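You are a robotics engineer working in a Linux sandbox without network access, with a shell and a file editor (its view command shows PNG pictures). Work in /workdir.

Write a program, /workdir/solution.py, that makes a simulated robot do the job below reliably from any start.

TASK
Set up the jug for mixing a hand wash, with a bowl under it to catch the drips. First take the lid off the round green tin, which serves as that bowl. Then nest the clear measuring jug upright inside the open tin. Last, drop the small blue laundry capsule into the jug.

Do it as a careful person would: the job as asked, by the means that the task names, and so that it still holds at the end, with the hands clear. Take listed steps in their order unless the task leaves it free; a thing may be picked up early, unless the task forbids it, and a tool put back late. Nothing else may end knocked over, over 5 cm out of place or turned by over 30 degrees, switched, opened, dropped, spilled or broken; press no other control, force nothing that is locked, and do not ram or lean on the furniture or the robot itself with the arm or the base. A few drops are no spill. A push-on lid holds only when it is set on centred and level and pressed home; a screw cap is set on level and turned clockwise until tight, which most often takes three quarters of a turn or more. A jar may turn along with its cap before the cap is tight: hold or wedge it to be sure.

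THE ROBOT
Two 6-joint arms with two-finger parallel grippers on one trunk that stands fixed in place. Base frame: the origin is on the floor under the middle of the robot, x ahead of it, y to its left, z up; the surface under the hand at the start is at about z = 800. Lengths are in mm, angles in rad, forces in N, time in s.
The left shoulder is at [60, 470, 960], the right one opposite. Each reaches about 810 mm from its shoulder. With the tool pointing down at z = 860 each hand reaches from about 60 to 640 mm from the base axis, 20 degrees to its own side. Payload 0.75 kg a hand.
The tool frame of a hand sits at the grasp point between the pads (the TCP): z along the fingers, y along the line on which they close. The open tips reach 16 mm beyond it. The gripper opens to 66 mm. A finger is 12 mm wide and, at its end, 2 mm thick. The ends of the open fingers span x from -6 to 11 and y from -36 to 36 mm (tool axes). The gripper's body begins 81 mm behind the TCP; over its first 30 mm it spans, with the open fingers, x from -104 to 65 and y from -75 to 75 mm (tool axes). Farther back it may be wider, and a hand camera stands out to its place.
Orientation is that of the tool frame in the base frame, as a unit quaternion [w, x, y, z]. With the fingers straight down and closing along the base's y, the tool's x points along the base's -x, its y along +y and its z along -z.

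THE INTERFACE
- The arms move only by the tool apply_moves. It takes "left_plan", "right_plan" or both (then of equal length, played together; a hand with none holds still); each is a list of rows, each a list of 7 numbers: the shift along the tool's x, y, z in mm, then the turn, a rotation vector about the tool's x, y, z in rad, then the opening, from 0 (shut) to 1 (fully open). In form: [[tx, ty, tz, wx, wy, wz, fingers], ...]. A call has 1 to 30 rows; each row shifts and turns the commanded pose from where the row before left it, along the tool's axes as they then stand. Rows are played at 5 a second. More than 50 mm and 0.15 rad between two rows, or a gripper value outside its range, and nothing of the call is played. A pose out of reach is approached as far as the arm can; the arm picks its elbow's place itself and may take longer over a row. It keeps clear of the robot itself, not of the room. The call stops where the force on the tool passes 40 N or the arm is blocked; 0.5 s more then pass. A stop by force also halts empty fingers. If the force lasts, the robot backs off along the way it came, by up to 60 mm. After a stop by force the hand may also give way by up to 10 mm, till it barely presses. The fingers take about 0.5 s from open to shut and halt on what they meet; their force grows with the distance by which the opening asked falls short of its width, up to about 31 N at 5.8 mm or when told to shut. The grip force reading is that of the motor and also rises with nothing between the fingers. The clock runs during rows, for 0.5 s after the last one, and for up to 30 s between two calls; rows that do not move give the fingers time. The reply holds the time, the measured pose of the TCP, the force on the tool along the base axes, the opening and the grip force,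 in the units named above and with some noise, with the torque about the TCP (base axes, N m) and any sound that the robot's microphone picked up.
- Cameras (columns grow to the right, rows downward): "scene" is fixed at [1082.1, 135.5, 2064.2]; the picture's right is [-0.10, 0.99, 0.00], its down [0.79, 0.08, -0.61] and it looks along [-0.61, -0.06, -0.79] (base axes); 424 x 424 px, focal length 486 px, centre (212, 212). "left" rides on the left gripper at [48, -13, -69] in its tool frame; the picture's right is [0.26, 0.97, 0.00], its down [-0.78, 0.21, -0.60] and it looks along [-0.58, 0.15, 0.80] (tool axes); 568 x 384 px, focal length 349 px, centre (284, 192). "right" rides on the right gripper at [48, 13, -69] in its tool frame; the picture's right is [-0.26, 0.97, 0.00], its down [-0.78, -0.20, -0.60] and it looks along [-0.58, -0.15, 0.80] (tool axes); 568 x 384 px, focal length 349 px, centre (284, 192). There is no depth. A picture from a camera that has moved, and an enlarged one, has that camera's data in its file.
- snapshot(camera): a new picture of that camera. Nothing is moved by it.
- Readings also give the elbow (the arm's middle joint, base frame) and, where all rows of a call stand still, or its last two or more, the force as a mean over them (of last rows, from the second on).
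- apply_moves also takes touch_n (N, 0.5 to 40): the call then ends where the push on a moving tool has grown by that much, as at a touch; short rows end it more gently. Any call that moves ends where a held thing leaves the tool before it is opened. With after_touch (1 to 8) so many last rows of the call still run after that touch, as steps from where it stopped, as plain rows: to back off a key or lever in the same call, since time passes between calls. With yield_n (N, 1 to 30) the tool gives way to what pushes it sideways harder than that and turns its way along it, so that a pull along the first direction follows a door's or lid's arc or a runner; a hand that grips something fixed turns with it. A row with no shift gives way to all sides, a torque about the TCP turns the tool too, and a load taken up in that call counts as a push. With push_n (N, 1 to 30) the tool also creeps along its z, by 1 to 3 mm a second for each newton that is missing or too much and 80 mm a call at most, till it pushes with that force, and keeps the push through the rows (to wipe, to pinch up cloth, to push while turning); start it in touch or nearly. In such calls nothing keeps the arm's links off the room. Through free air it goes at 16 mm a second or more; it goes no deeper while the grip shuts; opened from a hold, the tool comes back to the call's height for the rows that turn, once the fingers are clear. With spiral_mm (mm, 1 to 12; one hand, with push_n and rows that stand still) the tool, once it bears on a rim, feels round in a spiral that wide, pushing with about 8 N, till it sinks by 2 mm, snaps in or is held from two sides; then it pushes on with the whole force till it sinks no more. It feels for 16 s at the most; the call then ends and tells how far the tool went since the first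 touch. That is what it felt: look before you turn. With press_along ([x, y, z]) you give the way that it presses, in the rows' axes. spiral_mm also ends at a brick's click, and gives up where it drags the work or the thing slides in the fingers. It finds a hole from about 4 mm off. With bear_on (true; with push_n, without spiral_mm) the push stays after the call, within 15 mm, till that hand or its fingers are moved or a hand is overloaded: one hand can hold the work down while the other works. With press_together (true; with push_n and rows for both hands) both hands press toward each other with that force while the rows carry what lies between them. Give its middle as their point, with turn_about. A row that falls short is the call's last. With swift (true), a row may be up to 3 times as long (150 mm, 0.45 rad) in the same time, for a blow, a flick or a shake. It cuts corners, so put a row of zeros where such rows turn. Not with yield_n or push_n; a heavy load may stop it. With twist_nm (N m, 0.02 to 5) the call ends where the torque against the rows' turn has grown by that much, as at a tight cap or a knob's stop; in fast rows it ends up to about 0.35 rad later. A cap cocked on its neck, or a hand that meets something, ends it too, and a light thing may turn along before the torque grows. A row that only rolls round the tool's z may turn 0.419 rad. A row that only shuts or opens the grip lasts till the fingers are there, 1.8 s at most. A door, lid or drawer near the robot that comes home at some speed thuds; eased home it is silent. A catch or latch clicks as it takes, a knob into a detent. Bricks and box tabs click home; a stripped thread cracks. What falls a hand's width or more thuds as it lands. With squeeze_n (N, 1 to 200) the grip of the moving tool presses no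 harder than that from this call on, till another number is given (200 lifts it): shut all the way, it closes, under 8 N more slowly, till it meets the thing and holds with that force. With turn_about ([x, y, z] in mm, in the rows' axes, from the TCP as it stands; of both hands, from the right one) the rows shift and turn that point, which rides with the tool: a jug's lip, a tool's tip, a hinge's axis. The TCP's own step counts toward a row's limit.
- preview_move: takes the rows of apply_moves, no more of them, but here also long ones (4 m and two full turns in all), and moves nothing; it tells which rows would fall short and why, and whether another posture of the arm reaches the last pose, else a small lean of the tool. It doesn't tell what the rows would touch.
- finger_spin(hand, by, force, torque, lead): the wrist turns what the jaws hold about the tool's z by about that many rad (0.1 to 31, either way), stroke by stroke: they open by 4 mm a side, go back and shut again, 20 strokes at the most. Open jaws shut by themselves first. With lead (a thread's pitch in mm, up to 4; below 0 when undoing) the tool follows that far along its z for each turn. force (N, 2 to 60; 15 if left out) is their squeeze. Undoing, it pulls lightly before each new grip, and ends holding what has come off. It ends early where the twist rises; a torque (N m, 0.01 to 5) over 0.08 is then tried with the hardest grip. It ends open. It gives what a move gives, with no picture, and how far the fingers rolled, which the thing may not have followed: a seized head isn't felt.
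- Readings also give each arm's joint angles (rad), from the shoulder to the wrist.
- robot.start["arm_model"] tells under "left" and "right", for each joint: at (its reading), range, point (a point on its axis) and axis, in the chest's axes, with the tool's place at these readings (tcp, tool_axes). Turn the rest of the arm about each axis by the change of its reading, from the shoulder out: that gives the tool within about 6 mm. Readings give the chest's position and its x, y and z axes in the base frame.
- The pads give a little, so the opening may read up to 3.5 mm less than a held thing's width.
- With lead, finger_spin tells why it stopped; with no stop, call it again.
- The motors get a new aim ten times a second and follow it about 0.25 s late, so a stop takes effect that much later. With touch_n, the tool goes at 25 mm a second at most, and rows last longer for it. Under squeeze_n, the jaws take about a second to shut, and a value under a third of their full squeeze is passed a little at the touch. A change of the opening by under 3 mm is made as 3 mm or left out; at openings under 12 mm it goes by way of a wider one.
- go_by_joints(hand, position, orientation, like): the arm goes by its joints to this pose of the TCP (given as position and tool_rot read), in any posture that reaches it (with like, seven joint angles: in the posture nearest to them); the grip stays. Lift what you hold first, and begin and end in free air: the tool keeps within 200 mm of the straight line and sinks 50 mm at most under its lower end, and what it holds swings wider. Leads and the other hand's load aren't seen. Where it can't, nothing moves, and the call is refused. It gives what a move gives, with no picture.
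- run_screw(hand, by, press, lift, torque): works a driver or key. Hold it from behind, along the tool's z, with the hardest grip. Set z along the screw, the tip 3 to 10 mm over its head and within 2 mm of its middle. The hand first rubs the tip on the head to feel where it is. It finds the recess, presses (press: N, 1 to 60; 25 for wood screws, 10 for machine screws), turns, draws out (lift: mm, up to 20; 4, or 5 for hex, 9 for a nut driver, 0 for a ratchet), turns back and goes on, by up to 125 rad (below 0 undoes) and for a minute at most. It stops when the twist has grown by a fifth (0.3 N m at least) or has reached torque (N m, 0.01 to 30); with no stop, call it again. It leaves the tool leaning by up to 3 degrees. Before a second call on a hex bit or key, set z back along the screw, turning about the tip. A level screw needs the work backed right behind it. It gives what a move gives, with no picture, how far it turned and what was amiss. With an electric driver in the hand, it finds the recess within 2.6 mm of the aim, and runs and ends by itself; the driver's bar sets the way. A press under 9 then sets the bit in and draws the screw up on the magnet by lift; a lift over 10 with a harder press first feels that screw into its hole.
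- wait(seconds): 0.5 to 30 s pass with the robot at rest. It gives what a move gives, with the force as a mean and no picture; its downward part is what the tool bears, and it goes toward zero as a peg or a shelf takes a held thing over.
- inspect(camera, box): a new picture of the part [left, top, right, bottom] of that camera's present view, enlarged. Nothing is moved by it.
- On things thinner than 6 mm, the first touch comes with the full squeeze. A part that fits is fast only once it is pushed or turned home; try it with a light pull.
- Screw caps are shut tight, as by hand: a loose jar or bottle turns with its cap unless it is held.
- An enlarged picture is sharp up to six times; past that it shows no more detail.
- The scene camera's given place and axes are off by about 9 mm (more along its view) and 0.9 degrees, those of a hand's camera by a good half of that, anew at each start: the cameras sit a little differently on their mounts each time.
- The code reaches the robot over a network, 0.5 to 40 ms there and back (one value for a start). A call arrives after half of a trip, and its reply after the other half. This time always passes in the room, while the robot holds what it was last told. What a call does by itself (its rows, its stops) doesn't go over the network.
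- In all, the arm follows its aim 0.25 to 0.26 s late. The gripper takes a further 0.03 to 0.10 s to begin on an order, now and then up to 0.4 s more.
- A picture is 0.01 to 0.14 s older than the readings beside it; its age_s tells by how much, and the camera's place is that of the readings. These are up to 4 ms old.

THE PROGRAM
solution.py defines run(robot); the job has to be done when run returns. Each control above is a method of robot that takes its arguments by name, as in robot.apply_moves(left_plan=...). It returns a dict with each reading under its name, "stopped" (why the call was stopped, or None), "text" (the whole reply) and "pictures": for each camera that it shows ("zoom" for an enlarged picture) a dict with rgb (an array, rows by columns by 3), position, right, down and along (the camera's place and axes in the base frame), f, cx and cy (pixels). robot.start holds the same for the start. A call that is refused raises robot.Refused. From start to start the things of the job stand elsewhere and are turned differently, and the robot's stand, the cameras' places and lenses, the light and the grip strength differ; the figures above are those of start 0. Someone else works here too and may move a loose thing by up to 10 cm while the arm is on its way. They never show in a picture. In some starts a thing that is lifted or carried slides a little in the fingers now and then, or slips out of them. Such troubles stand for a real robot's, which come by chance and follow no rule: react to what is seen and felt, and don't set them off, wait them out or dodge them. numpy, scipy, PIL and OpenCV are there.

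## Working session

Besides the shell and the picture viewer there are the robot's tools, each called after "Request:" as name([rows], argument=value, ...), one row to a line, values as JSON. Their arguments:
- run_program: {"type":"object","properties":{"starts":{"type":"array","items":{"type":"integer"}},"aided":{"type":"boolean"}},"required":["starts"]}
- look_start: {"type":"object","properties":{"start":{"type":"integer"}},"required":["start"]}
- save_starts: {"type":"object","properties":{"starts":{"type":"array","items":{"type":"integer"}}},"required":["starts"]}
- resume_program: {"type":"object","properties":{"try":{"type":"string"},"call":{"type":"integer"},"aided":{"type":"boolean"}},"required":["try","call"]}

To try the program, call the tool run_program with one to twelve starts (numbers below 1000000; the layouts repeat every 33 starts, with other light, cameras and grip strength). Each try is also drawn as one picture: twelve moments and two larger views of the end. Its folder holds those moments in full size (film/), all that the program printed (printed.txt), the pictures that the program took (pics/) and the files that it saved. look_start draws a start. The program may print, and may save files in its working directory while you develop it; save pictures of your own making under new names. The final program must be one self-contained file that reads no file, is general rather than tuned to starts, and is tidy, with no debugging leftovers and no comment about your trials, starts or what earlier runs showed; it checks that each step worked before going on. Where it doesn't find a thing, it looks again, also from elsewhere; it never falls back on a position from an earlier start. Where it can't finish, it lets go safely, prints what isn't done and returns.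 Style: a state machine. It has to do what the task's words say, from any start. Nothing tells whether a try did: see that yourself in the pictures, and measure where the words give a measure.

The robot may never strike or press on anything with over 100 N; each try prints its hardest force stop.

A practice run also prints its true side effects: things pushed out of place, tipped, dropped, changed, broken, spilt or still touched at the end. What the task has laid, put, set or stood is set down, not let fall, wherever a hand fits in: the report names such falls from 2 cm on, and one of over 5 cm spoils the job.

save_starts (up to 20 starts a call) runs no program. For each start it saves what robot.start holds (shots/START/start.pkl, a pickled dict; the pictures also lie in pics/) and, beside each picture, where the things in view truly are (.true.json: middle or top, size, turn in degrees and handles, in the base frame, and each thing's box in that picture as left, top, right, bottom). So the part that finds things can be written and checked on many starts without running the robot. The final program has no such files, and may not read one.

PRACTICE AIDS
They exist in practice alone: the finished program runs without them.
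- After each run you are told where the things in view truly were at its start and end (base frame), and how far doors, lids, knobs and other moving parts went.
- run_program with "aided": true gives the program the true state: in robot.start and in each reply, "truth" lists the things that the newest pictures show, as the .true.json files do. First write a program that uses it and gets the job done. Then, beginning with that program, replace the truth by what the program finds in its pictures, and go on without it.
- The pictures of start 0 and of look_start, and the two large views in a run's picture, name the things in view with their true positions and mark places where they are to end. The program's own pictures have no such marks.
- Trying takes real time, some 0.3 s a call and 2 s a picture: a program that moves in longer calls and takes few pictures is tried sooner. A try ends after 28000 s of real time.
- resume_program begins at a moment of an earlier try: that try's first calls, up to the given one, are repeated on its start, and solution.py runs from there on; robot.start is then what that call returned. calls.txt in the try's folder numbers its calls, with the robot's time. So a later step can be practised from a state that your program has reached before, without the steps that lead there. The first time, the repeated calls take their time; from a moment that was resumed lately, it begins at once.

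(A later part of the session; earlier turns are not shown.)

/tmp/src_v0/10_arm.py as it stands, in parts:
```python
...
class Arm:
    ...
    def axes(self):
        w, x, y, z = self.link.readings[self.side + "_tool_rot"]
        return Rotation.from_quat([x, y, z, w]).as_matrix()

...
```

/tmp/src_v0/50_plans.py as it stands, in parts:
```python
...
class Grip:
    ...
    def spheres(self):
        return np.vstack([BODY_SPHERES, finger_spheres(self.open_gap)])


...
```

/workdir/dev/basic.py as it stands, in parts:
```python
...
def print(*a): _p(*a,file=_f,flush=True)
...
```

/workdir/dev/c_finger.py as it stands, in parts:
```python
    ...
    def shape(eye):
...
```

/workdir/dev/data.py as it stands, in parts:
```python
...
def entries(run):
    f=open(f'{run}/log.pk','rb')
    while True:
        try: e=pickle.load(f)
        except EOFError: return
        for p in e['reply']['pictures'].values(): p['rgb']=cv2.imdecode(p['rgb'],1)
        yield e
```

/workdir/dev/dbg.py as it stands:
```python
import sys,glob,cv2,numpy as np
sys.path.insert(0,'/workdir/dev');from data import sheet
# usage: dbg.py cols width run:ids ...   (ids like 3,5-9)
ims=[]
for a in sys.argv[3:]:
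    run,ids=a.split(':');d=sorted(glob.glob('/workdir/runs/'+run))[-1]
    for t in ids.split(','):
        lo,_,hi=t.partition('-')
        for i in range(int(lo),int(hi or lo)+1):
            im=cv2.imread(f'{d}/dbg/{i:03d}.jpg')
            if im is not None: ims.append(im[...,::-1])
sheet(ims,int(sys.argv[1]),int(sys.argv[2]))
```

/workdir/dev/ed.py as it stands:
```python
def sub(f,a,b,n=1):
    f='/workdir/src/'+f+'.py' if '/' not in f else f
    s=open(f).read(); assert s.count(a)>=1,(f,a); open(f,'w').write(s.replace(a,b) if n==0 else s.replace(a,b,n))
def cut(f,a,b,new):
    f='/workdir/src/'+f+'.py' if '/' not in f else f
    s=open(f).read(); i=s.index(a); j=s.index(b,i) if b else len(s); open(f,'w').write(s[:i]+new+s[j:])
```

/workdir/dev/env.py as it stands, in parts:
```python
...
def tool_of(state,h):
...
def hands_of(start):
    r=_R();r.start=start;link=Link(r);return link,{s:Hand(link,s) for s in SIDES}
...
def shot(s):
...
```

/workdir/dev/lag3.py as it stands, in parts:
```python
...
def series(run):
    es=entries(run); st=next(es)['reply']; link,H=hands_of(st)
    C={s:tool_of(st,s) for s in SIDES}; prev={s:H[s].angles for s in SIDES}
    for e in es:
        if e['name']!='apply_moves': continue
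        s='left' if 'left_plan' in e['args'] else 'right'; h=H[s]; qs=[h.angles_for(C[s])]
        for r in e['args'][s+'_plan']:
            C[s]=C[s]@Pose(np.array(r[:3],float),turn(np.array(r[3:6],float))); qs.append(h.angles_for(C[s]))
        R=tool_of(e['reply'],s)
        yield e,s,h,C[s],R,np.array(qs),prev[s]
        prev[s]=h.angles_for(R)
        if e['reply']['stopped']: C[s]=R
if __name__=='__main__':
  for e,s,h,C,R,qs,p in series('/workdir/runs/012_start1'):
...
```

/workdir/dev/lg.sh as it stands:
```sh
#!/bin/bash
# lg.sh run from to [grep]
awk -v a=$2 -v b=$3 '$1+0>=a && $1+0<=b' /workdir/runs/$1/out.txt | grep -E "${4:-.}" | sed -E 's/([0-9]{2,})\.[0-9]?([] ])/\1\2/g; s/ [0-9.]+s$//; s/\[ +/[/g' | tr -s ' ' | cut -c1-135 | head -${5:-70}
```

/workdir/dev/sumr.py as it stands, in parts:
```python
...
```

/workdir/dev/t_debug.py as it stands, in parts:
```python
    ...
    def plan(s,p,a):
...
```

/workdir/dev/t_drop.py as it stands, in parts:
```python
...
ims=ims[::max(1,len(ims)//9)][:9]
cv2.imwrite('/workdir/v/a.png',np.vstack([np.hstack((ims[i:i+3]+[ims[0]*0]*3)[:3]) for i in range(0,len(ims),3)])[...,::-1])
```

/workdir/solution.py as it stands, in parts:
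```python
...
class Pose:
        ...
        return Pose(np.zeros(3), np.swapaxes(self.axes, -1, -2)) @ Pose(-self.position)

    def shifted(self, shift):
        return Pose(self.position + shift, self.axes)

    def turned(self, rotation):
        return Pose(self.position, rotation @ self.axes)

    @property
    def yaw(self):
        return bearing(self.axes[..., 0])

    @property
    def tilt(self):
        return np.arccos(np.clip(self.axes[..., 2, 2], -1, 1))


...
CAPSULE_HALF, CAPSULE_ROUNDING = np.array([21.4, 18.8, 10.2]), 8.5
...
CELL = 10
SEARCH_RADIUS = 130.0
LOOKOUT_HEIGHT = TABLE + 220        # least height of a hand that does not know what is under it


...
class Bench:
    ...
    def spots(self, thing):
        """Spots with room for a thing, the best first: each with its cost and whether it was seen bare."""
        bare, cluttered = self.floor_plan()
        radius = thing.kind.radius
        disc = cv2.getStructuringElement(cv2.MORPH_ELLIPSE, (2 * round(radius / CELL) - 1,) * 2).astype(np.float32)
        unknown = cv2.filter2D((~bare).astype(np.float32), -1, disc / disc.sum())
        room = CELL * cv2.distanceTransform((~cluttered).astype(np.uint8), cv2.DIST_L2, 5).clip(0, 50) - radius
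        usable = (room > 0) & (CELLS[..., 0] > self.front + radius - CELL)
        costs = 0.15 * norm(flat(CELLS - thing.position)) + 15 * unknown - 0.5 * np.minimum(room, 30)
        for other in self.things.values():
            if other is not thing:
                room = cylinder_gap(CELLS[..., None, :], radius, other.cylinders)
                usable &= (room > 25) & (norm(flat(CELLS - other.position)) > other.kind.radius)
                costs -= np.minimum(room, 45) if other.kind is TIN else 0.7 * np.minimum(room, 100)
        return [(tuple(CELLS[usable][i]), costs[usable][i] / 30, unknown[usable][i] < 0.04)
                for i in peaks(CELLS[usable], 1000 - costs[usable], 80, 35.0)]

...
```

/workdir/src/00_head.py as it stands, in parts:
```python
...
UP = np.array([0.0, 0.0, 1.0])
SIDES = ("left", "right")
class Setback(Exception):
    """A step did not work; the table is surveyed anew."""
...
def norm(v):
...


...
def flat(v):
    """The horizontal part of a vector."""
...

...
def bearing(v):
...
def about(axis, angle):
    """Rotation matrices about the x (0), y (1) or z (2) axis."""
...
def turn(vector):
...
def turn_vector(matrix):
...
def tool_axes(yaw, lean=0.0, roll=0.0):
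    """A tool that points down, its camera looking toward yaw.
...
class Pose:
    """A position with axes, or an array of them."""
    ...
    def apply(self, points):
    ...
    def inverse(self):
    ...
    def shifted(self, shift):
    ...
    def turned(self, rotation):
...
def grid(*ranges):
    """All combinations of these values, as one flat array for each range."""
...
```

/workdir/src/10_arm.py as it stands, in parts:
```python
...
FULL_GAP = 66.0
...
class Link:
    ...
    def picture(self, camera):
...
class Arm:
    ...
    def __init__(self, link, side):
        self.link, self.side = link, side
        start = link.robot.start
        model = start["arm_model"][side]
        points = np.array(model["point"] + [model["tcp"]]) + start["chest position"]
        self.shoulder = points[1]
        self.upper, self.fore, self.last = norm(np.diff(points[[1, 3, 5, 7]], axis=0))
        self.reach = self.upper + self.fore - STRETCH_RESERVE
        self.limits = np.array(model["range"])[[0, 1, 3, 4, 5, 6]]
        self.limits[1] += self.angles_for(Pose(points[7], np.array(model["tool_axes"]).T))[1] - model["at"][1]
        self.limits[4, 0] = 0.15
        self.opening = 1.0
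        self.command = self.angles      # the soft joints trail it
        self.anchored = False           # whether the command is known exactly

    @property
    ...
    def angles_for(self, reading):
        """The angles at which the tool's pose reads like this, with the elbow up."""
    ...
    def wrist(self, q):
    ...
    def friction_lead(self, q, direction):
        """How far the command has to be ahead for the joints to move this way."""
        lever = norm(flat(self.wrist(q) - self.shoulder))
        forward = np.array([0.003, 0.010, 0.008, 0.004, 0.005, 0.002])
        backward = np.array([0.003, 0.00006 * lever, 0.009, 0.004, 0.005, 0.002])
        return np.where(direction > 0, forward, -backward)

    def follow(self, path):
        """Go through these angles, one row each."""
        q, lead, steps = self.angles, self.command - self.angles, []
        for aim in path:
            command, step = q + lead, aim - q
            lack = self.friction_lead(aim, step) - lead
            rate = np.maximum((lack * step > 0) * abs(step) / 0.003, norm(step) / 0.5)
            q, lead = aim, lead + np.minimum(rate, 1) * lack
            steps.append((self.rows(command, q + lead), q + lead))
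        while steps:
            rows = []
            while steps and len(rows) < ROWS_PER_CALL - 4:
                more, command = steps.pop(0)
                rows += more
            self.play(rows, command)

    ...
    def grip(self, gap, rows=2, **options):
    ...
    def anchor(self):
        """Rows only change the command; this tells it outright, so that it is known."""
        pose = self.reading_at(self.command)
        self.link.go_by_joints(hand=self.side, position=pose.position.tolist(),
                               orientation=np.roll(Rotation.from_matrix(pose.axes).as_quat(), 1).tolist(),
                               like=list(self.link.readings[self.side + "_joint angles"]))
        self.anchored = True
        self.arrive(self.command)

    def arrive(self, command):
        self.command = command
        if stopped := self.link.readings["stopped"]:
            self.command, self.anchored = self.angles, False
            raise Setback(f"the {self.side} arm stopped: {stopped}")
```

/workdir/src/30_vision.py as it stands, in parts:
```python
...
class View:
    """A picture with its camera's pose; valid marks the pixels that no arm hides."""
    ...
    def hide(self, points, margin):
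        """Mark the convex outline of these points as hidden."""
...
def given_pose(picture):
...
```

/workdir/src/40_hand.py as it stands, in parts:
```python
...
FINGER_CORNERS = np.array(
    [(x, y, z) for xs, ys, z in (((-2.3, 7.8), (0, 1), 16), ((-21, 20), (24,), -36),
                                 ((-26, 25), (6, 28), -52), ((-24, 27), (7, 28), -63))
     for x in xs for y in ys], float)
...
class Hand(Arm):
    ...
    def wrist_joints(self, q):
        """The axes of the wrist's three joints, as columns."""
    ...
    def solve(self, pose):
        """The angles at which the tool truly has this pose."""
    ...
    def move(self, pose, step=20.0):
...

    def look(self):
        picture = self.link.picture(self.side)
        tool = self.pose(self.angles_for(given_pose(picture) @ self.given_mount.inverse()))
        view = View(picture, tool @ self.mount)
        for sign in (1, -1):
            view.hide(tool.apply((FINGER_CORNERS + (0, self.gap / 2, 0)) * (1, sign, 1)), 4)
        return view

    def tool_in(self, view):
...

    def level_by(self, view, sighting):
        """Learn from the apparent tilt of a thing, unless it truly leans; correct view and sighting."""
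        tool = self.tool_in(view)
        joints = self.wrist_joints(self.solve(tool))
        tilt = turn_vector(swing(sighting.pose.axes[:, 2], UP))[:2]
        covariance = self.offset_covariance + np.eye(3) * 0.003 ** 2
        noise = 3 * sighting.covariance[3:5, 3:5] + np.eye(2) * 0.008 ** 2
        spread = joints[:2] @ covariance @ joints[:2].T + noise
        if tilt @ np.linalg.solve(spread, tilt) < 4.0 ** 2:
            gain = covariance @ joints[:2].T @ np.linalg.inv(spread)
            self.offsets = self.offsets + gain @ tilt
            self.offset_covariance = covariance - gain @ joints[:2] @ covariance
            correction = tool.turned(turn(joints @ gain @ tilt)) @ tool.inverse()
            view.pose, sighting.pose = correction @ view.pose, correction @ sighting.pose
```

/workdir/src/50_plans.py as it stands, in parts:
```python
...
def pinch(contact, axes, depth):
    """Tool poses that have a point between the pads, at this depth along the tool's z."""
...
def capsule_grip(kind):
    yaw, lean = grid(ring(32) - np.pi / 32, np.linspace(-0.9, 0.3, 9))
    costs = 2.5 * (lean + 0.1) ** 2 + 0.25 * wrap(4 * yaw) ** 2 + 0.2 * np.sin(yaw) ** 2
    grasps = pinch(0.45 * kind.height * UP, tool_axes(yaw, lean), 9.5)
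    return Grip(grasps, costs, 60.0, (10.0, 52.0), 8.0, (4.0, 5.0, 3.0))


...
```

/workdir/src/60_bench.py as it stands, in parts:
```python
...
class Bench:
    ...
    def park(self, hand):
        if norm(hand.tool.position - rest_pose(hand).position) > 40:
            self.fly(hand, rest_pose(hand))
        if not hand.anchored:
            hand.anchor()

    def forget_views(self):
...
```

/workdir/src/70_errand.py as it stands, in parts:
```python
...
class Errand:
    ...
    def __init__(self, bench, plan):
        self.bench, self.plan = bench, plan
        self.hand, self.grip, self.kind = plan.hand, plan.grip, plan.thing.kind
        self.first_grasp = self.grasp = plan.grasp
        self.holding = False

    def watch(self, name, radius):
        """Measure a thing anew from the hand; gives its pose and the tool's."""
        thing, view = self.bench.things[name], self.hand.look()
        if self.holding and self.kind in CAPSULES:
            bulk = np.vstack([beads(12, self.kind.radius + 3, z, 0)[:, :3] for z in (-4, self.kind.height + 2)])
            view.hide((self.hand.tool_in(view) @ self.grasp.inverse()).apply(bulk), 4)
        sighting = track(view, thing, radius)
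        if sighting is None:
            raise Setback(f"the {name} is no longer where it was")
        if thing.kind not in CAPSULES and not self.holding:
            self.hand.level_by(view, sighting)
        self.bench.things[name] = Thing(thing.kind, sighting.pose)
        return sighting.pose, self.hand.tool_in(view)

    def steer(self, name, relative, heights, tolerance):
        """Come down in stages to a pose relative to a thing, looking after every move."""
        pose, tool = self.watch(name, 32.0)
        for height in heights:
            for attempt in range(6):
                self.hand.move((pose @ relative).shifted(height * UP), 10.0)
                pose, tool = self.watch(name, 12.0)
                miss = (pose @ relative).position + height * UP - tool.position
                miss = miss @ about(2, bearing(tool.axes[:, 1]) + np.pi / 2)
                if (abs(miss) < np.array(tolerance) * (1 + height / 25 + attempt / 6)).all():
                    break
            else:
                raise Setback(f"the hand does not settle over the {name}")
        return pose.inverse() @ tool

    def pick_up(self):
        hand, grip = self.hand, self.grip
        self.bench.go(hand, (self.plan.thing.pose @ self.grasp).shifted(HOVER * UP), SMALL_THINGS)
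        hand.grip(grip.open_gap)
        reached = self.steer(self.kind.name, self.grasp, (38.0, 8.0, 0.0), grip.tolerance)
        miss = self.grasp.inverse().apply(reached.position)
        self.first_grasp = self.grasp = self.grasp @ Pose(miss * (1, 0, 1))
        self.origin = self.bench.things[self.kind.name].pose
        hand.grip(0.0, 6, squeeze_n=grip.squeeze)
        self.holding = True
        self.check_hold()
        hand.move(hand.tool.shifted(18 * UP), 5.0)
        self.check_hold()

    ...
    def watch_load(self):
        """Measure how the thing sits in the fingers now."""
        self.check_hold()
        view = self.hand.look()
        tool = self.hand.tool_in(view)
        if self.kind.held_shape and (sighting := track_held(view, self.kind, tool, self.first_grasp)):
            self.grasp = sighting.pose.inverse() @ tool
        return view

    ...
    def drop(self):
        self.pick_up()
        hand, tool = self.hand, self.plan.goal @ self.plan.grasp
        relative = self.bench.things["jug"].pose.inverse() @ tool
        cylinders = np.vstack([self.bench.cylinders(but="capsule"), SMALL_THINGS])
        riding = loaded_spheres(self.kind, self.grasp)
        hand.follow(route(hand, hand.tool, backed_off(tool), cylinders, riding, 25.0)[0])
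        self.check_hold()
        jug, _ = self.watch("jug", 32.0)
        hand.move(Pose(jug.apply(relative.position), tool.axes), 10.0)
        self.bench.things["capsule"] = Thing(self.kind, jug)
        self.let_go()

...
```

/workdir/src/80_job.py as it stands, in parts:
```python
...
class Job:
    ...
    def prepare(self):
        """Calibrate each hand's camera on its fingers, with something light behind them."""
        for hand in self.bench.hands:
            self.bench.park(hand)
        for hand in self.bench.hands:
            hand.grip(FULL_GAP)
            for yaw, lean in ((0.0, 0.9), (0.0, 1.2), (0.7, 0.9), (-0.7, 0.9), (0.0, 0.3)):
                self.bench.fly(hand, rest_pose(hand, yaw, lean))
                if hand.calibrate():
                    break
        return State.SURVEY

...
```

```bash
cd /workdir && python3 dev/sumr.py '014*'; dev/lg.sh 014_start18 0 400 'STATE|PLAN|PRINT' 40; dev/lg.sh 014_start18 15 40 'move|track' 16
```

```text
014_start18 OPEN NEST PASS NEST FREE RECO NEST FREE RECO NEST FREE RECO NEST FREE NEST DROP WITH 331 END t=577
     21 #5 locate capsule0 NO 0.52/1.00 [ 527.9 -130.3 819.3] tilt 0.4 yaw 100 err [-4.1 -7.3 19.3] 0.2s
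     93 #36 track_held jug0 NO 0.49/0.59 [435.5 56.5 884.5] tilt 1.7 yaw -160 err [-1.9 2.4 4.5] 0.2s
     115 #46 track capsule0 NO 0.00/0.84 [ 530.9 -128.5 800. ] tilt 0.0 yaw 62 err [-17.1 -62.5 0. ] 0.4s
     115 PRINT FREE_CAPSULE: the capsule is no longer where it was
     128 #54 locate capsule0 NO 0.53/1.00 [543. -78.8 825.8] tilt 1.1 yaw 18 err [ -5. -12.8 25.8] 0.2s
     128 #55 locate capsule0 NO 0.57/1.00 [543.5 -82.2 835.7] tilt 1.7 yaw 108 err [ -4.5 -16.2 35.7] 0.2s
     149 !! ['stopped in row 1 (right hand): the force on the tool passed its limit at 40 N (the readings are from after the stop); the
     149 PRINT FREE_CAPSULE: the right arm stopped: stopped in row 1 (right hand): the force on the tool passed its limit at 40 N (the 
     ... 22
0 STATE PREPARE t=0
10 STATE SURVEY t=16
21 STATE OPEN_TIN t=44
23 PLAN put_aside lid right cost 0.0 lean -0.15 az 142 goal [480 -340 800] q [0.8 0.7 1.2 -0.1 1.2 -1.6] offs [-0.9 -1.3 -2.6]
57 STATE SURVEY t=93
67 STATE NEST_JUG t=121
67 STATE PASS_JUG t=121
69 PLAN put_aside jug left cost 2.6 lean -0.32 az -101 goal [440 50 800] q [-0.7 0.5 1.4 0.2 1. 2.1] offs [1.1 0.4 -0.4]
100 STATE SURVEY t=168
112 STATE NEST_JUG t=201
112 STATE FREE_CAPSULE t=201
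112 PLAN put_aside capsule right cost 7.7 lean 0.15 az -56 goal [590 -500 800] q [0.6 1.1 0.7 -0.1 1.2 0.6] offs [-0.8 -2.2 -1.5]
115 PRINT FREE_CAPSULE: the capsule is no longer where it was
115 STATE RECOVER t=209
118 STATE SURVEY t=214
128 STATE NEST_JUG t=242
128 STATE FREE_CAPSULE t=242
128 PLAN put_aside capsule right cost 7.4 lean -0.60 az 146 goal [610 -490 800] q [0.7 1. 1.1 -0.2 0.5 -2.8] offs [-0.8 -2.2 -1.4]
149 PRINT FREE_CAPSULE: the right arm stopped: stopped in row 1 (right hand): the force on the tool passed its limit at 40 N (the readi
149 STATE RECOVER t=268
152 STATE SURVEY t=273
162 STATE NEST_JUG t=298
162 STATE FREE_CAPSULE t=298
165 PLAN put_aside capsule right cost 9.2 lean -0.60 az 146 goal [550 -530 800] q [0.7 1. 1. -0.2 0.6 -2.7] offs [-0.8 -2.1 -1.5]
184 PRINT FREE_CAPSULE: the right arm stopped: stopped in row 1 (right hand): the force on the tool passed its limit at 40 N (the readi
184 STATE RECOVER t=331
187 STATE SURVEY t=336
198 STATE NEST_JUG t=366
198 STATE FREE_CAPSULE t=366
200 PLAN put_aside capsule right cost 11 lean -0.60 az 146 goal [550 -530 800] q [0.7 1. 1.1 -0.2 0.5 -2.8] offs [-0.6 -2.1 -1.5]
235 STATE SURVEY t=421
245 STATE NEST_JUG t=448
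245 PLAN nest jug right cost 1.3 lean -0.56 az 90 goal [421 -155 804 ] q [0.9 0.8 0.9 -0.3 0.9 -2.4] offs [-0.6 -2. -1.6]
295 STATE SURVEY t=512
301 STATE DROP_CAPSULE t=525
301 PLAN drop capsule right cost 1.4 lean -0.00 az 180 goal [415 -158 930] q [-0.1 0.9 1.2 0. 1.1 0.4] offs [-0.3 -2.2 -1.2]
326 STATE SURVEY t=564
330 STATE WITHDRAW t=570
27 #7 track lid46 ok 0.93/0.51 [418 -152 847] tilt 1.3 yaw 1 err [-2. -6.9 1.6]
28 move r [416 -149 920] miss [-3.5 -1.1 -8.5] F [3.7 3. 6.6] gap 56 str 505
29 #8 track lid46 ok 0.91/0.49 [418 -151 847] tilt 0.1 yaw 0 err [-1.2 -5.3 1.1]
30 move r [416 -149 920] miss [-2.8 -0.1 -6.6] F [-4.1 -3.1 -7.9] gap 56 str 506
31 #9 track lid46 ok 0.92/0.49 [419 -151 848] tilt 0.1 yaw 0 err [-0.9 -5.2 2.1]
32 move r [416 -149 891] miss [-2. -2.5 -8.6] F [2.6 4.1 5.5] gap 56 str 498
33 #10 track lid46 ok 0.91/0.42 [418 -151 848 ] tilt 0.1 yaw 0 err [-1.2 -5. 2. ]
34 move r [416 -149 891] miss [-2.3 -0.7 -7.4] F [6.7 7.8 -4.6] gap 56 str 498
35 #11 track lid46 ok 0.90/0.42 [418 -150 848] tilt 0.0 yaw 0 err [-1.4 -4.5 2.6]
36 move r [415 -148 891] miss [-1.4 -0.6 -1.8] F [-2.5 -2.4 -8.7] gap 56 str 499
37 #12 track lid46 ok 0.89/0.48 [419 -151 848 ] tilt 0.0 yaw 0 err [-0.9 -5.1 2. ]
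38 move r [416 -149 883] miss [-1.5 -1.5 -1.8] F [3.2 4.1 14] gap 56 str 496
39 #13 track lid46 ok 0.89/0.40 [419 -151 847] tilt 0.0 yaw 0 err [-0.8 -5.1 1.7]
40 move r [416 -149 883 ] miss [-1.4 -1.3 -1.6] F [-13 -12 7.1] gap 56 str 496
```

```bash
cd /workdir/dev && cat > /tmp/e5.py <<'E'
from ed import *
f='10_arm'
sub(f,'''        self.anchored = False           # whether the command is known exactly
''','')
sub(f,'''        self.anchored = True
''','')
sub(f,'''        self.command = command
        if stopped := self.link.readings["stopped"]:
            self.command, self.anchored = self.angles, False
''','''        stopped = self.link.readings["stopped"]
        self.command = self.angles if stopped else command
        if stopped:
''')
sub('60_bench','''        if not hand.anchored:
            hand.anchor()
''','')
sub('80_job','''            self.bench.park(hand)
        for hand in self.bench.hands:
            hand.grip(FULL_GAP)''','''            self.bench.park(hand)
            hand.anchor()
            hand.grip(FULL_GAP)''')
f='/workdir/dev/lag3.py'
sub(f,"        if e['name']!='apply_moves': continue","""        if e['name']=='go_by_joints':
            a=e['args'];q=a['orientation'];C[a['hand']]=Pose(np.array(a['position']),Rotation.from_quat(q[1:]+q[:1]).as_matrix());prev[a['hand']]=H[a['hand']].angles_for(tool_of(e['reply'],a['hand']))
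        if e['name']!='apply_moves': continue""")
cut(f,"if __name__",None,'')
E
python3 - < /tmp/e5.py
cat > lag4.py <<'E'
from lag3 import *
import matplotlib; matplotlib.use('Agg'); import matplotlib.pyplot as plt
D=[]
for run in sorted(glob.glob('/workdir/runs/'+sys.argv[1])):
  for e,s,h,C,R,qs,p in series(run):
    if e['n']<10 or e['reply']['stopped']: continue
    q=h.angles_for(R);D.append((qs[-1]-q,q-p,q,norm(flat(h.wrist(q)-h.shoulder)),s=='left',len(qs)-1,qs[-1]-qs[max(0,len(qs)-4)]))
L,M,Q,lev,left,n,last=map(np.array,zip(*D))
fig,ax=plt.subplots(2,3,figsize=(14,8))
for j,a in enumerate(ax.ravel()):
    for sg,c in((1,'r'),(-1,'b')):
      for lf,mk in ((0,'.'),(1,'x')):
        m=(sg*M[:,j]>0.004)&(sg*last[:,j]>0)&(n>1)&(left==lf);a.plot(lev[m],1000*L[m,j],c+mk)
    a.grid();a.set_title(str(j))
plt.tight_layout();plt.savefig('/workdir/v/a.png',dpi=80)
E
python3 lag4.py '014*'; cd ..;  dev/lg.sh 014_start18 141 149; dev/lg.sh 014_start18 177 184
```

```text
141 move r [543 -78 817 ] miss [-3.1 -2.6 -6.4] F [-5.3 -3.9 -6.1] gap 60 str 514
142 #61 track capsule0 ok 0.86/0.91 [550 -74 793] tilt 0.9 yaw 64 err [2. -8.6 -6.9]
143 move r [543 -78 817] miss [-1.1 -0.6 -2.8] F [-5.6 -4.4 -6.7] gap 60 str 516
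144 #62 track capsule0 ok 0.86/1.00 [549 -74 792] tilt 1.2 yaw 64 err [1.9 -8.5 -7.1]
145 move r [543 -78 808] miss [-1.7 -1.4 2.1] F [3.5 4.4 15] gap 60 str 512
146 #63 track capsule0 ok 0.87/0.91 [550 -74 793] tilt 1.2 yaw 64 err [2.3 -8.4 -6.9]
147 move r [543 -78 809] miss [-2.3 -1.3 1.9] F [-22 -16 16] gap 60 str 513
148 #64 track capsule0 ok 0.87/0.91 [550 -74 793] tilt 1.4 yaw 64 err [2. -8.1 -6.9]
149 !! ['stopped in row 1 (right hand): the force on the tool passed its limit at 40 N (the readings are from after the stop); the comm
149 PRINT FREE_CAPSULE: the right arm stopped: stopped in row 1 (right hand): the force on the tool passed its limit at 40 N (the readi
149 STATE RECOVER t=268
177 #78 track capsule0 ok 0.87/0.94 [549 -73 793] tilt 1.3 yaw 64 err [1.9 -7.8 -6.6]
178 move r [543 -77 817] miss [-1.6 -1.3 -4.5] F [-3.8 -2. -7. ] gap 60 str 514
179 #79 track capsule0 ok 0.86/0.97 [549 -74 792] tilt 1.4 yaw 64 err [1.5 -8.5 -7.2]
180 move r [543 -78 808] miss [-0.3 -1.7 2.3] F [-0.5 -0.2 16] gap 60 str 512
181 #80 track capsule0 ok 0.85/0.94 [550 -74 792] tilt 1.1 yaw 64 err [2.4 -8.2 -7.6]
182 move r [544 -78 808] miss [-1.2 -1.5 2.8] F [-25 -21 18] gap 60 str 514
183 #81 track capsule0 ok 0.86/0.94 [550 -74 793] tilt 1.3 yaw 64 err [2.2 -8.3 -6.9]
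184 !! ['stopped in row 1 (right hand): the force on the tool passed its limit at 40 N (the readings are from after the stop); the comm
184 PRINT FREE_CAPSULE: the right arm stopped: stopped in row 1 (right hand): the force on the tool passed its limit at 40 N (the readi
184 STATE RECOVER t=331Traceback (most recent call last):
  File "/workdir/dev/lag4.py", line 2, in <module>
    import matplotlib; matplotlib.use('Agg'); import matplotlib.pyplot as plt
    ^^^^^^^^^^^^^^^^^
ModuleNotFoundError: No module named 'matplotlib'
```

View /workdir/v/a.png

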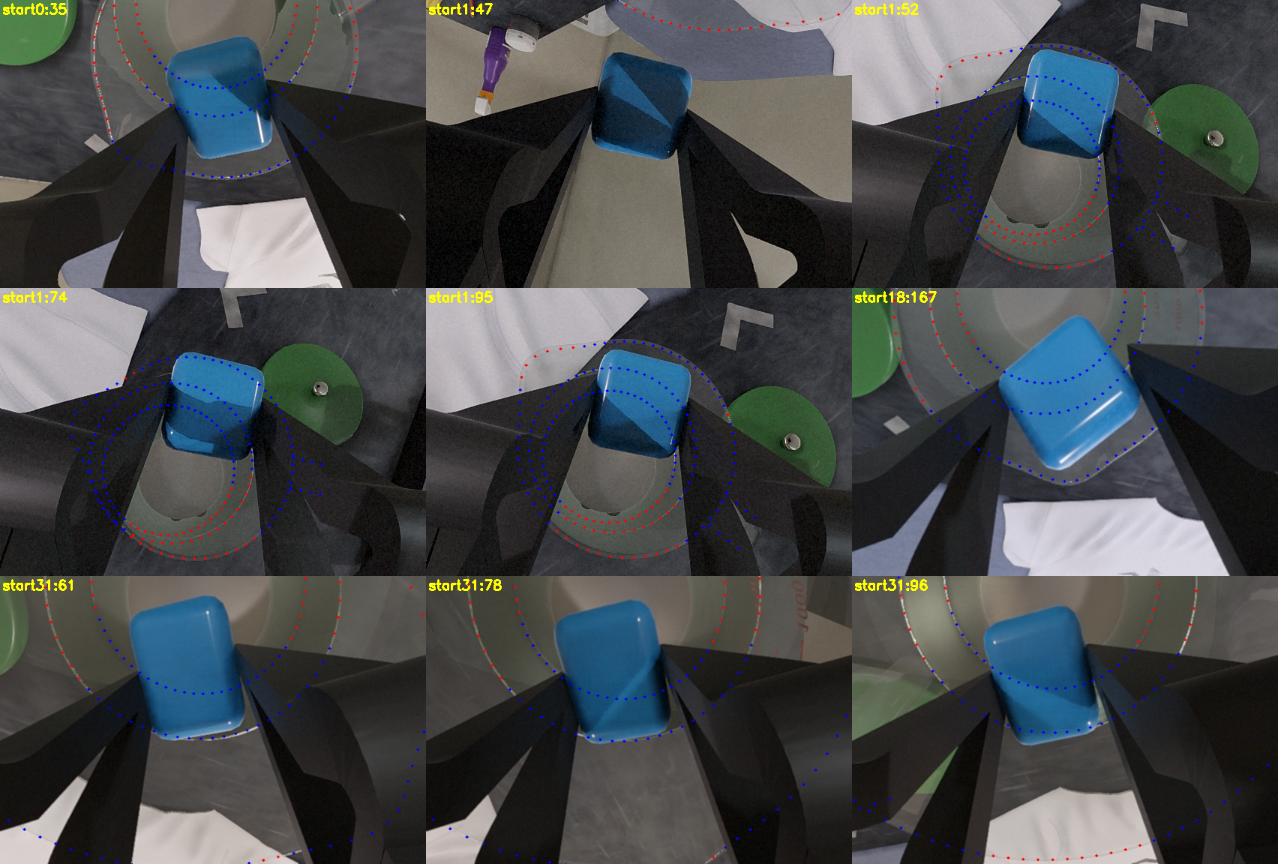

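```bash
cd /workdir/dev && cat > lag4.py <<'E'
from lag3 import *
D=[]
for run in sorted(glob.glob('/workdir/runs/'+sys.argv[1])):
  for e,s,h,C,R,qs,p in series(run):
    if e['n']<10 or e['reply']['stopped']: continue
    q=h.angles_for(R);D.append((qs[-1]-q,q-p,q,norm(flat(h.wrist(q)-h.shoulder)),s=='left',len(qs)-1,qs[-1]-qs[max(0,len(qs)-4)]))
L,M,Q,lev,left,n,last=map(np.array,zip(*D))
for j in range(6):
    for sg in (1,-1):
        out=[]
        for lo,hi in ((0,250),(250,350),(350,450),(450,500),(500,600)):
            m=(sg*M[:,j]>0.004)&(sg*last[:,j]>0)&(n>1)&(lev>lo)&(lev<hi)
            out.append('%3d:%4.0f%4.0f%4.0f'%(m.sum(),*np.percentile(1000*L[m,j],(15,50,85))) if m.any() else ' '*16)
        print(j,'%+d'%sg,' | '.join(out))
E
python3 lag4.py '014*'; cd ..; awk '$1>=145 && $1<=149' runs/014_start18/out.txt | cut -c1-130; sed -n 146,152p runs/014_start18/calls.txt | cut -c1-200
```

```text
0 +1  10:  -2   1   6 |   8:   0   1   5 |   5:  -1  -0   2 |   9:  -1   1   5 |  16:  -1   0   3
0 -1  10: -10   1  18 |   2:  -7  -4  -1 |  12:  -4  -2   1 |   8:  -6  -5  -2 |  14:  -7  -4  -3
1 +1                  |   3:  -5  -4  -1 |   6:  -5  -4   0 |  13:  -7  -4   1 |  31: -11  -6   1
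1 -1  19: -24 -20 -15 |  11: -36 -32 -17 |  11: -44 -36 -21 |   5: -41 -40 -38 |  15: -51 -47 -28
2 +1  11:  -4  -2   2 |  12:  -4  -2   5 |   9:  -4   2   5 |   6:  -1   1   6 |  19:  -3   2   9
2 -1   7: -21 -18 -14 |   3: -16 -15 -14 |   8: -21 -17 -13 |  14: -29 -16 -12 |  22: -24 -16 -10
3 +1  13:  -1   5   5 |   5:  -5  -1   4 |   7:   3   5   6 |   7:   3   6   9 |  20:   2   5   6
3 -1   7:  -3  -2  -2 |  10:  -8  -2   2 |   8: -10  -6  -3 |   8:  -7  -5  -0 |  26:  -5  -3   1
4 +1  20:   2   5   8 |   8:  -4   3   7 |   9:   1   5  10 |  10:   2   2   9 |  10:  -2   2   6
4 -1                  |   7: -10  -7  -0 |   8:  -7  -4  -0 |  10:  -8  -5   1 |  39: -10  -5  -1
5 +1  13:   2   5  18 |  10:   3   4   7 |   8:  -2   4  12 |   9:   0   2   7 |  18:  -3   3   7
5 -1   7: -11  -5   2 |   4:  -9  -7  -3 |  10:  -9  -4  -2 |  10:  -8  -5  -3 |  30:  -9  -5  -1
145   move r [543.5 -78.5 808.9] miss [-1.7 -1.4  2.1] F [ 3.5  4.4 15.9] gap 60.0 str 512
146  #63 track capsule0 ok 0.87/0.91 [550.3 -74.4 793.1] tilt 1.2 yaw 64 err [ 2.3 -8.4 -6.9] 0.3s
147   move r [543.9 -78.5 809.1] miss [-2.3 -1.3  1.9] F [-22.6 -16.   16.2] gap 60.1 str 513
148  #64 track capsule0 ok 0.87/0.91 [550.  -74.1 793.1] tilt 1.4 yaw 64 err [ 2.  -8.1 -6.9] 0.4s
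149   !! ['stopped in row 1 (right hand): the force on the tool passed its limit at 40 N (the readings are from after the stop); t
149 PRINT FREE_CAPSULE: the right arm stopped: stopped in row 1 (right hand): the force on the tool passed its limit at 40 N (the 
149 STATE RECOVER t=268
146 265.4 s snapshot
147 266.6 s apply_moves
148 266.6 s snapshot
149 267.9 s apply_moves
150 269.9 s apply_moves
151 272.4 s apply_moves
152 273.4 s apply_moves
```

```bash
cd /workdir/dev && cat > /tmp/c.py <<'E'
from env import *
es=entries('/workdir/runs/014_start18'); st=next(es)['reply']; link,H=hands_of(st); h=H['right']
for e in es:
    if 141<=e['n']<=149:
        if e['name']=='snapshot':
            p=e['reply']['pictures']['right']; print(e['n'],(given_pose(p)@h.given_mount.inverse()).position,e['reply'].get('right_position'),[k for k in e['reply']][:5])
        else: print(e['n'],e['reply']['right_position'],e['reply']['right_tool_rot'],np.round(e['args']['right_plan'],3).tolist()[:2],len(e['args']['right_plan']))
E
python3 - < /tmp/c.py
```

```text
141 [540.7, -81.0, 810.6] [-0.075, 0.931, 0.236, 0.266] [[23.536, -2.067, -19.682, 0.016, 0.037, 0.004, 0.909]] 1
142 [537.2 -82.  809.7] None ['stopped', 'text', 'taken', 'truth', 'pictures']
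143 [542.5, -79.2, 814.3] [-0.081, 0.933, 0.23, 0.265] [[6.348, -0.84, -3.468, 0.007, 0.011, 0.012, 0.909]] 1
144 [538.8 -80.3 813.1] None ['stopped', 'text', 'taken', 'truth', 'pictures']
145 [541.8, -79.9, 811.0] [-0.083, 0.931, 0.231, 0.271] [[-35.988, 5.596, 29.421, -0.014, -0.056, -0.01, 0.909]] 1
146 [538.1 -80.9 810. ] None ['stopped', 'text', 'taken', 'truth', 'pictures']
147 [541.6, -79.8, 811.0] [-0.084, 0.93, 0.234, 0.269] [[1.5, -0.251, 2.17, 0.005, -0.005, 0.002, 0.909]] 1
148 [537.7 -80.7 810. ] None ['stopped', 'text', 'taken', 'truth', 'pictures']
149 [542.4, -79.2, 811.3] [-0.085, 0.932, 0.228, 0.268] [[1.19, -0.363, 2.731, 0.004, 0.002, 0.008, 0.909]] 1
```

```bash
cd /workdir/dev && cat > /tmp/c.py <<'E'
from env import *
for run in ('014_start18','013_start1','012_start0'):
  es=entries('/workdir/runs/'+run); st=next(es)['reply']; link,H=hands_of(st); M={s:[] for s in SIDES}
  for e in es:
    if e['n']>200: break
    if e['name']=='snapshot' and (c:=e['args']['camera']) in SIDES:
        m=tool_of(e['state'],c).inverse()@given_pose(e['reply']['pictures'][c]); M[c].append(np.r_[m.position,1000*turn_vector(m.axes@H[c].given_mount.axes.T)])
  for c in SIDES: print(run,c,H[c].given_mount.position,np.median(M[c],0),np.std(M[c],0))
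print(np.array(M['right'])[:8])
E
python3 - < /tmp/c.py
```

```text
014_start18 left [ 48.4 -11.4 -69.4] [ 47.3 -13.6 -69.5  -1.7   2.5  -0.3] [0.3 1.  0.2 1.2 0.9 1. ]
014_start18 right [ 49.7  12.8 -68.8] [ 46.3  11.9 -69.4  -0.5  -0.2   0.1] [1.2 1.2 0.6 1.  1.1 0.8]
013_start1 left [ 46.9 -12.2 -69.2] [ 47.5 -13.6 -69.4   2.9   1.7   0.4] [0.2 0.3 0.3 1.3 0.7 0.9]
013_start1 right [ 47.6  14.4 -68.9] [ 48.   11.4 -68.5   1.    1.4  -1.6] [0.5 1.  0.3 1.4 1.2 0.8]
012_start0 left [ 46.9 -12.  -69.2] [ 47.2 -13.3 -69.4  -0.9   1.7  -0.4] [0.3 0.8 0.3 1.3 0.8 1. ]
012_start0 right [ 47.8  14.5 -68.7] [ 47.2  13.9 -68.8  -0.7   0.6  -0. ] [0.9 0.8 0.4 1.4 1.1 0.9]
[[ 48.   14.3 -69.3   1.9  -0.   -1.2]
 [ 46.8  14.1 -68.9  -1.9   0.9   0.3]
 [ 47.1  13.9 -69.2  -0.6   0.6   1.2]
 [ 49.3  12.6 -68.2  -3.5  -0.1  -0.5]
 [ 48.1  11.3 -68.9  -2.7   2.7  -1. ]
 [ 46.7  13.5 -69.    1.4   1.6  -0.2]
 [ 46.5  14.1 -69.1   0.8   1.3   0.1]
 [ 46.2  13.6 -69.    0.3   2.6   0.6]]
```

```bash
cd /workdir/dev && cat > /tmp/e6.py <<'E'
from ed import *
f='40_hand'
cut(f,'    def look(self):','    def level_by','''    def look(self):
        view = View(self.link.picture(self.side), self.tool @ self.mount)
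        for sign in (1, -1):
            view.hide(self.tool.apply((FINGER_CORNERS + (0, self.gap / 2, 0)) * (1, sign, 1)), 4)
        return view

''')
sub(f,'''        tool = self.tool_in(view)
        joints = self.wrist_joints(self.solve(tool))
''','''        tool, joints = self.tool, self.wrist_joints(self.angles)
''')
sub(f,'tool.turned(turn(joints @ gain @ tilt)) @ tool.inverse()','self.tool @ tool.inverse()')
f='70_errand'
sub(f,'self.hand.tool_in(view)','self.hand.tool',0)
sub(f,'''"""Measure a thing anew from the hand; gives its pose and the tool's."""''','''"""Measure a thing's pose anew from the hand."""''')
sub(f,'return sighting.pose, self.hand.tool','return sighting.pose')
cut(f,'    def steer','    def pick_up','''    def steer(self):
        """Come down to the grasp in stages, looking after every move; gives the thing's pose."""
        hand, name = self.hand, self.kind.name
        pose = self.watch(name, 32.0)
        for height in (38.0, 10.0, 0.0):
            for attempt in range(6):
                hand.move((pose @ self.grasp).shifted(height * UP), 10.0)
                pose = self.watch(name, 12.0)
                miss = pose.apply(self.grasp.position) + height * UP - hand.tool.position
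                miss = miss @ about(2, bearing(hand.tool.axes[:, 1]) + np.pi / 2)
                if (abs(miss) < np.array(self.grip.tolerance) * (1 + height / 25 + attempt / 4)).all():
                    break
            else:
                raise Setback(f"the hand does not settle over the {name}")
        return pose

''')
sub(f,'''        reached = self.steer(self.kind.name, self.grasp, (38.0, 8.0, 0.0), grip.tolerance)
        miss = self.grasp.inverse().apply(reached.position)
''','''        self.origin = self.steer()
        miss = (self.origin @ self.grasp).inverse().apply(hand.tool.position)
''')
sub(f,'''        self.origin = self.bench.things[self.kind.name].pose
''','')
sub(f,'''        self.holding = False

''','''        self.origin = plan.thing.pose
        self.holding = False

''')
sub(f,'jug, _ = self.watch','jug = self.watch')
sub(f,'''        view = self.hand.look()
        tool = self.hand.tool
''','''        view, tool = self.hand.look(), self.hand.tool
''')
cut('10_arm','        forward = np.array','    def follow','''        forward = (0.001, -0.007, 0.0, 0.003, 0.003, 0.002)
        backward = (-0.003, -0.010 - 0.000055 * lever, -0.015, -0.003, -0.003, -0.003)
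        return np.where(direction > 0, forward, backward)

''')
sub('50_plans','''    grasps = pinch(0.45 * kind.height * UP, tool_axes(yaw, lean), 9.5)
''','''    grasps = pinch((0.4 * kind.height + 3) * UP, tool_axes(yaw, lean), 9.5)
''')
E
python3 - < /tmp/e6.py; cd ..; ls runs/014_start18/dbg/map*; python3 dev/dbg.py 3 480 '014_start18:5,6,54'; python3 - <<'E'
import cv2,numpy as np
a=cv2.imread('/workdir/v/a.png');m=np.hstack([cv2.imread(f'/workdir/runs/014_start18/dbg/map{n}.png') for n in ('069','112')])
cv2.imwrite('/workdir/v/a.png',np.vstack([a,cv2.resize(m,(a.shape[1],int(m.shape[0]*a.shape[1]/m.shape[1])))]))
E
```

```text
runs/014_start18/dbg/map021.png
runs/014_start18/dbg/map023.png
runs/014_start18/dbg/map067.png
runs/014_start18/dbg/map069.png
runs/014_start18/dbg/map112.png
runs/014_start18/dbg/map128.png
runs/014_start18/dbg/map162.png
runs/014_start18/dbg/map165.png
runs/014_start18/dbg/map198.png
runs/014_start18/dbg/map200.png
```

View /workdir/v/a.png

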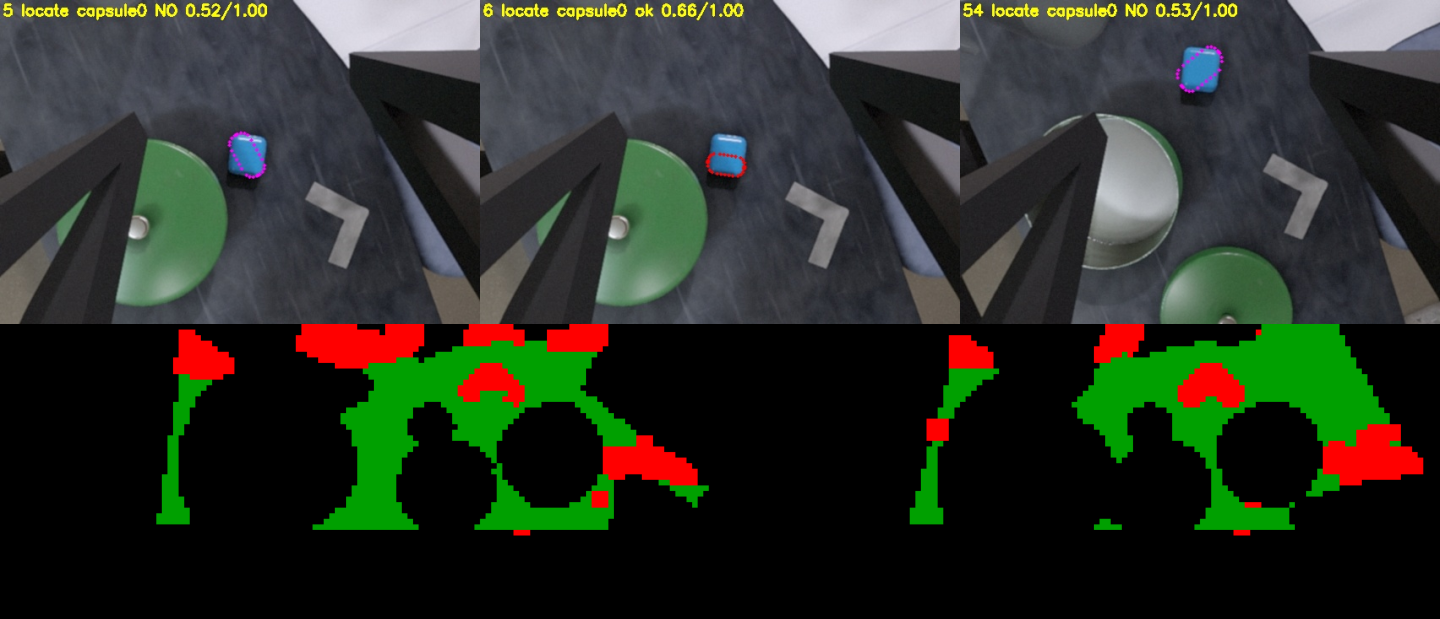

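```bash
cd /workdir/dev && cat > /tmp/e7.py <<'E'
from ed import *
sub('37_things','''    @property
    def height(self):''','''    @property
    def foot_radius(self):
        low = self.spheres[self.spheres[:, 2] <= self.spheres[:, 3]]
        return (norm(low[:, :2]) + low[:, 3]).max(initial=CAPSULE_HALF[0])

    @property
    def height(self):''')
f='60_bench'
sub(f,'radius = thing.kind.radius\n','radius = max(thing.kind.radius, FINGER_ROOM)\n')
sub(f,'self.front + radius - CELL','self.front + thing.kind.foot_radius - CELL')
sub(f,'SEARCH_RADIUS = 130.0\n','SEARCH_RADIUS = 130.0\nFINGER_ROOM = 55.0\n')
sub('/workdir/dev/sumr.py',"(track\\w*|locate) (jug|tin|capsule)\\d+ NO|track\\w* lid\\d+ NO","locate (jug|tin)\\d+ NO|track\\w* \\w+ NO")
E
python3 - < /tmp/e7.py; python3 - <<'E'
from env import *
for s in range(33):
    st,P=shot(s)
    if 'thread spool' in P: print(s,[int(norm(flat(P['thread spool'].position-P[k].position))) for k in('laundry capsule','measuring jug','mending tin')],end='; ')
E
cd ..; cat src/*.py dev/t_debug.py > solution.py
```

```text
2 [196, 274, 412]; 3 [294, 189, 412]; 4 [184, 188, 412]; 5 [281, 143, 412]; 6 [223, 196, 412]; 7 [422, 138, 412]; 9 [423, 162, 412]; 10 [388, 151, 412]; 11 [287, 174, 412]; 12 [162, 143, 412]; 14 [340, 156, 412]; 15 [332, 253, 412]; 16 [262, 169, 412]; 18 [377, 147, 412]; 19 [238, 145, 412]; 20 [314, 237, 412]; 21 [233, 173, 412]; 22 [145, 133, 412]; 23 [178, 167, 412]; 25 [168, 217, 412]; 27 [168, 204, 412]; 28 [214, 136, 412]; 31 [383, 199, 412]; 
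```

Request:
run_program(starts=[1,16,31,26], aided=true)

```text
start 1: the program ran to its end; ended at 452 s after 255 calls; force stops 0; side effects: none; picture: runs/015_start1/film.png
truly, at the start (base frame, mm): mending tin middle [448.0, -130.0, 830.0], turned -90.0 degrees; measuring jug middle [305.0, 120.0, 872.0], turned -154.0 degrees; laundry capsule middle [458.0, -9.0, 809.0], turned 27.0 degrees; lid middle [448.0, -130.0, 863.0], turned -90.0 degrees
truly, at the end (base frame, mm): mending tin middle [447.0, -129.0, 830.0], turned -90.0 degrees; measuring jug middle [440.0, -143.0, 876.0], turned -104.0 degrees; laundry capsule middle [415.0, -127.0, 829.0], turned -160.0 degrees; lid middle [363.0, -307.0, 817.0], turned -84.0 degrees; dial middle [520.0, -690.0, 848.0], turned to 0.0 degrees (shut 0.0, open 355.0); lint roller middle [260.0, -750.0, 826.0], turned -78.0 degrees; ruler middle [360.0, -750.0, 801.0], turned -94.0 degrees; pencil middle [420.0, -730.0, 804.0], turned -81.0 degrees; chevron reflector middle [504.0, -380.0, 800.0], its own corners [[477.0, -342.0, 800.0], [477.0, -418.0, 800.0], [540.0, -380.0, 800.0], [540.0, -380.0, 800.0]], 100% lying open; kitchen timer middle [520.0, -690.0, 817.0], turned -102.0 degrees
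truly, parts that move: dial turns from 0 (shut) to 355 (open) degrees: 0 at the start, 0 to 0 on the way, 0 at the end
PASS_JUG: the jug is no longer where it was

start 16: the program ran to its end; ended at 385 s after 199 calls; force stops 0; side effects: none; picture: runs/015_start16/film.png
truly, at the start (base frame, mm): mending tin middle [422.0, -130.0, 830.0], turned -90.0 degrees; measuring jug middle [352.0, 215.0, 872.0], turned -113.0 degrees; laundry capsule middle [530.0, 8.0, 809.0], turned 160.0 degrees; lid middle [422.0, -130.0, 863.0], turned -90.0 degrees; thread spool middle [522.0, 270.0, 821.0], turned -90.0 degrees
truly, at the end (base frame, mm): mending tin middle [422.0, -131.0, 830.0], turned -90.0 degrees; measuring jug middle [413.0, -137.0, 876.0], turned -136.0 degrees; laundry capsule middle [430.0, -143.0, 817.0], turned 106.0 degrees; lid middle [415.0, -337.0, 817.0], turned -94.0 degrees; lint roller middle [310.0, -750.0, 826.0], turned -78.0 degrees; ruler middle [410.0, -750.0, 801.0], turned -94.0 degrees
PASS_JUG: the left arm stopped: stopped in row 7 (left hand): the held thing left the tool; the commanded pose is now the measured one

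start 31: the program ran to its end; ended at 275 s after 157 calls; force stops 0; side effects: none; picture: runs/015_start31/film.png
truly, at the start (base frame, mm): mending tin middle [370.0, -105.0, 830.0], turned -90.0 degrees; measuring jug middle [450.0, 94.0, 872.0], turned -16.0 degrees; laundry capsule middle [501.0, -87.0, 809.0], turned 60.0 degrees; lid middle [370.0, -105.0, 863.0], turned -90.0 degrees; thread spool middle [470.0, 295.0, 821.0], turned -90.0 degrees
truly, at the end (base frame, mm): mending tin middle [370.0, -105.0, 830.0], turned -90.0 degrees; measuring jug middle [373.0, -121.0, 876.0], turned -82.0 degrees; laundry capsule middle [383.0, -113.0, 817.0], turned -116.0 degrees; lid middle [454.0, -284.0, 817.0], turned -97.0 degrees; chevron reflector middle [554.0, -480.0, 800.0], its own corners [[527.0, -442.0, 800.0], [527.0, -518.0, 800.0], [590.0, -480.0, 800.0], [590.0, -480.0, 800.0]], 100% lying open
DROP_CAPSULE: the jug is no longer where it was

start 26: the program ran to its end; ended at 315 s after 179 calls; force stops 0; side effects: none; picture: runs/015_start26/film.png
truly, at the start (base frame, mm): mending tin middle [420.0, -43.0, 830.0], turned -90.0 degrees; measuring jug middle [354.0, 191.0, 872.0], turned 84.0 degrees; laundry capsule middle [592.0, -40.0, 809.0], turned 174.0 degrees; lid middle [420.0, -43.0, 863.0], turned -90.0 degrees
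truly, at the end (base frame, mm): mending tin middle [418.0, -42.0, 830.0], turned -91.0 degrees; measuring jug middle [414.0, -30.0, 876.0], turned 99.0 degrees; laundry capsule middle [427.0, -46.0, 817.0], turned -138.0 degrees; lint roller middle [360.0, -501.0, 826.0], turned -77.0 degrees; ruler middle [460.0, -500.0, 801.0], turned -94.0 degrees; linen spray bottle trigger middle [620.0, -629.0, 980.0], turned to -0.0 degrees (shut 0.0, open 20.0); pencil middle [520.0, -480.0, 804.0], turned -81.0 degrees; linen spray bottle middle [610.0, -600.0, 912.0], turned 110.0 degrees; thread spool middle [520.0, 357.0, 821.0], turned -90.0 degrees
truly, parts that move: dial turns from 0 (shut) to 355 (open) degrees: 0 at the start, 0 to 0 on the way, 0 at the end; linen spray bottle trigger turns from 0 (shut) to 20 (open) degrees: -0 at the start, -0 to -0 on the way, -0 at the end
DROP_CAPSULE: the capsule is no longer where it was
```

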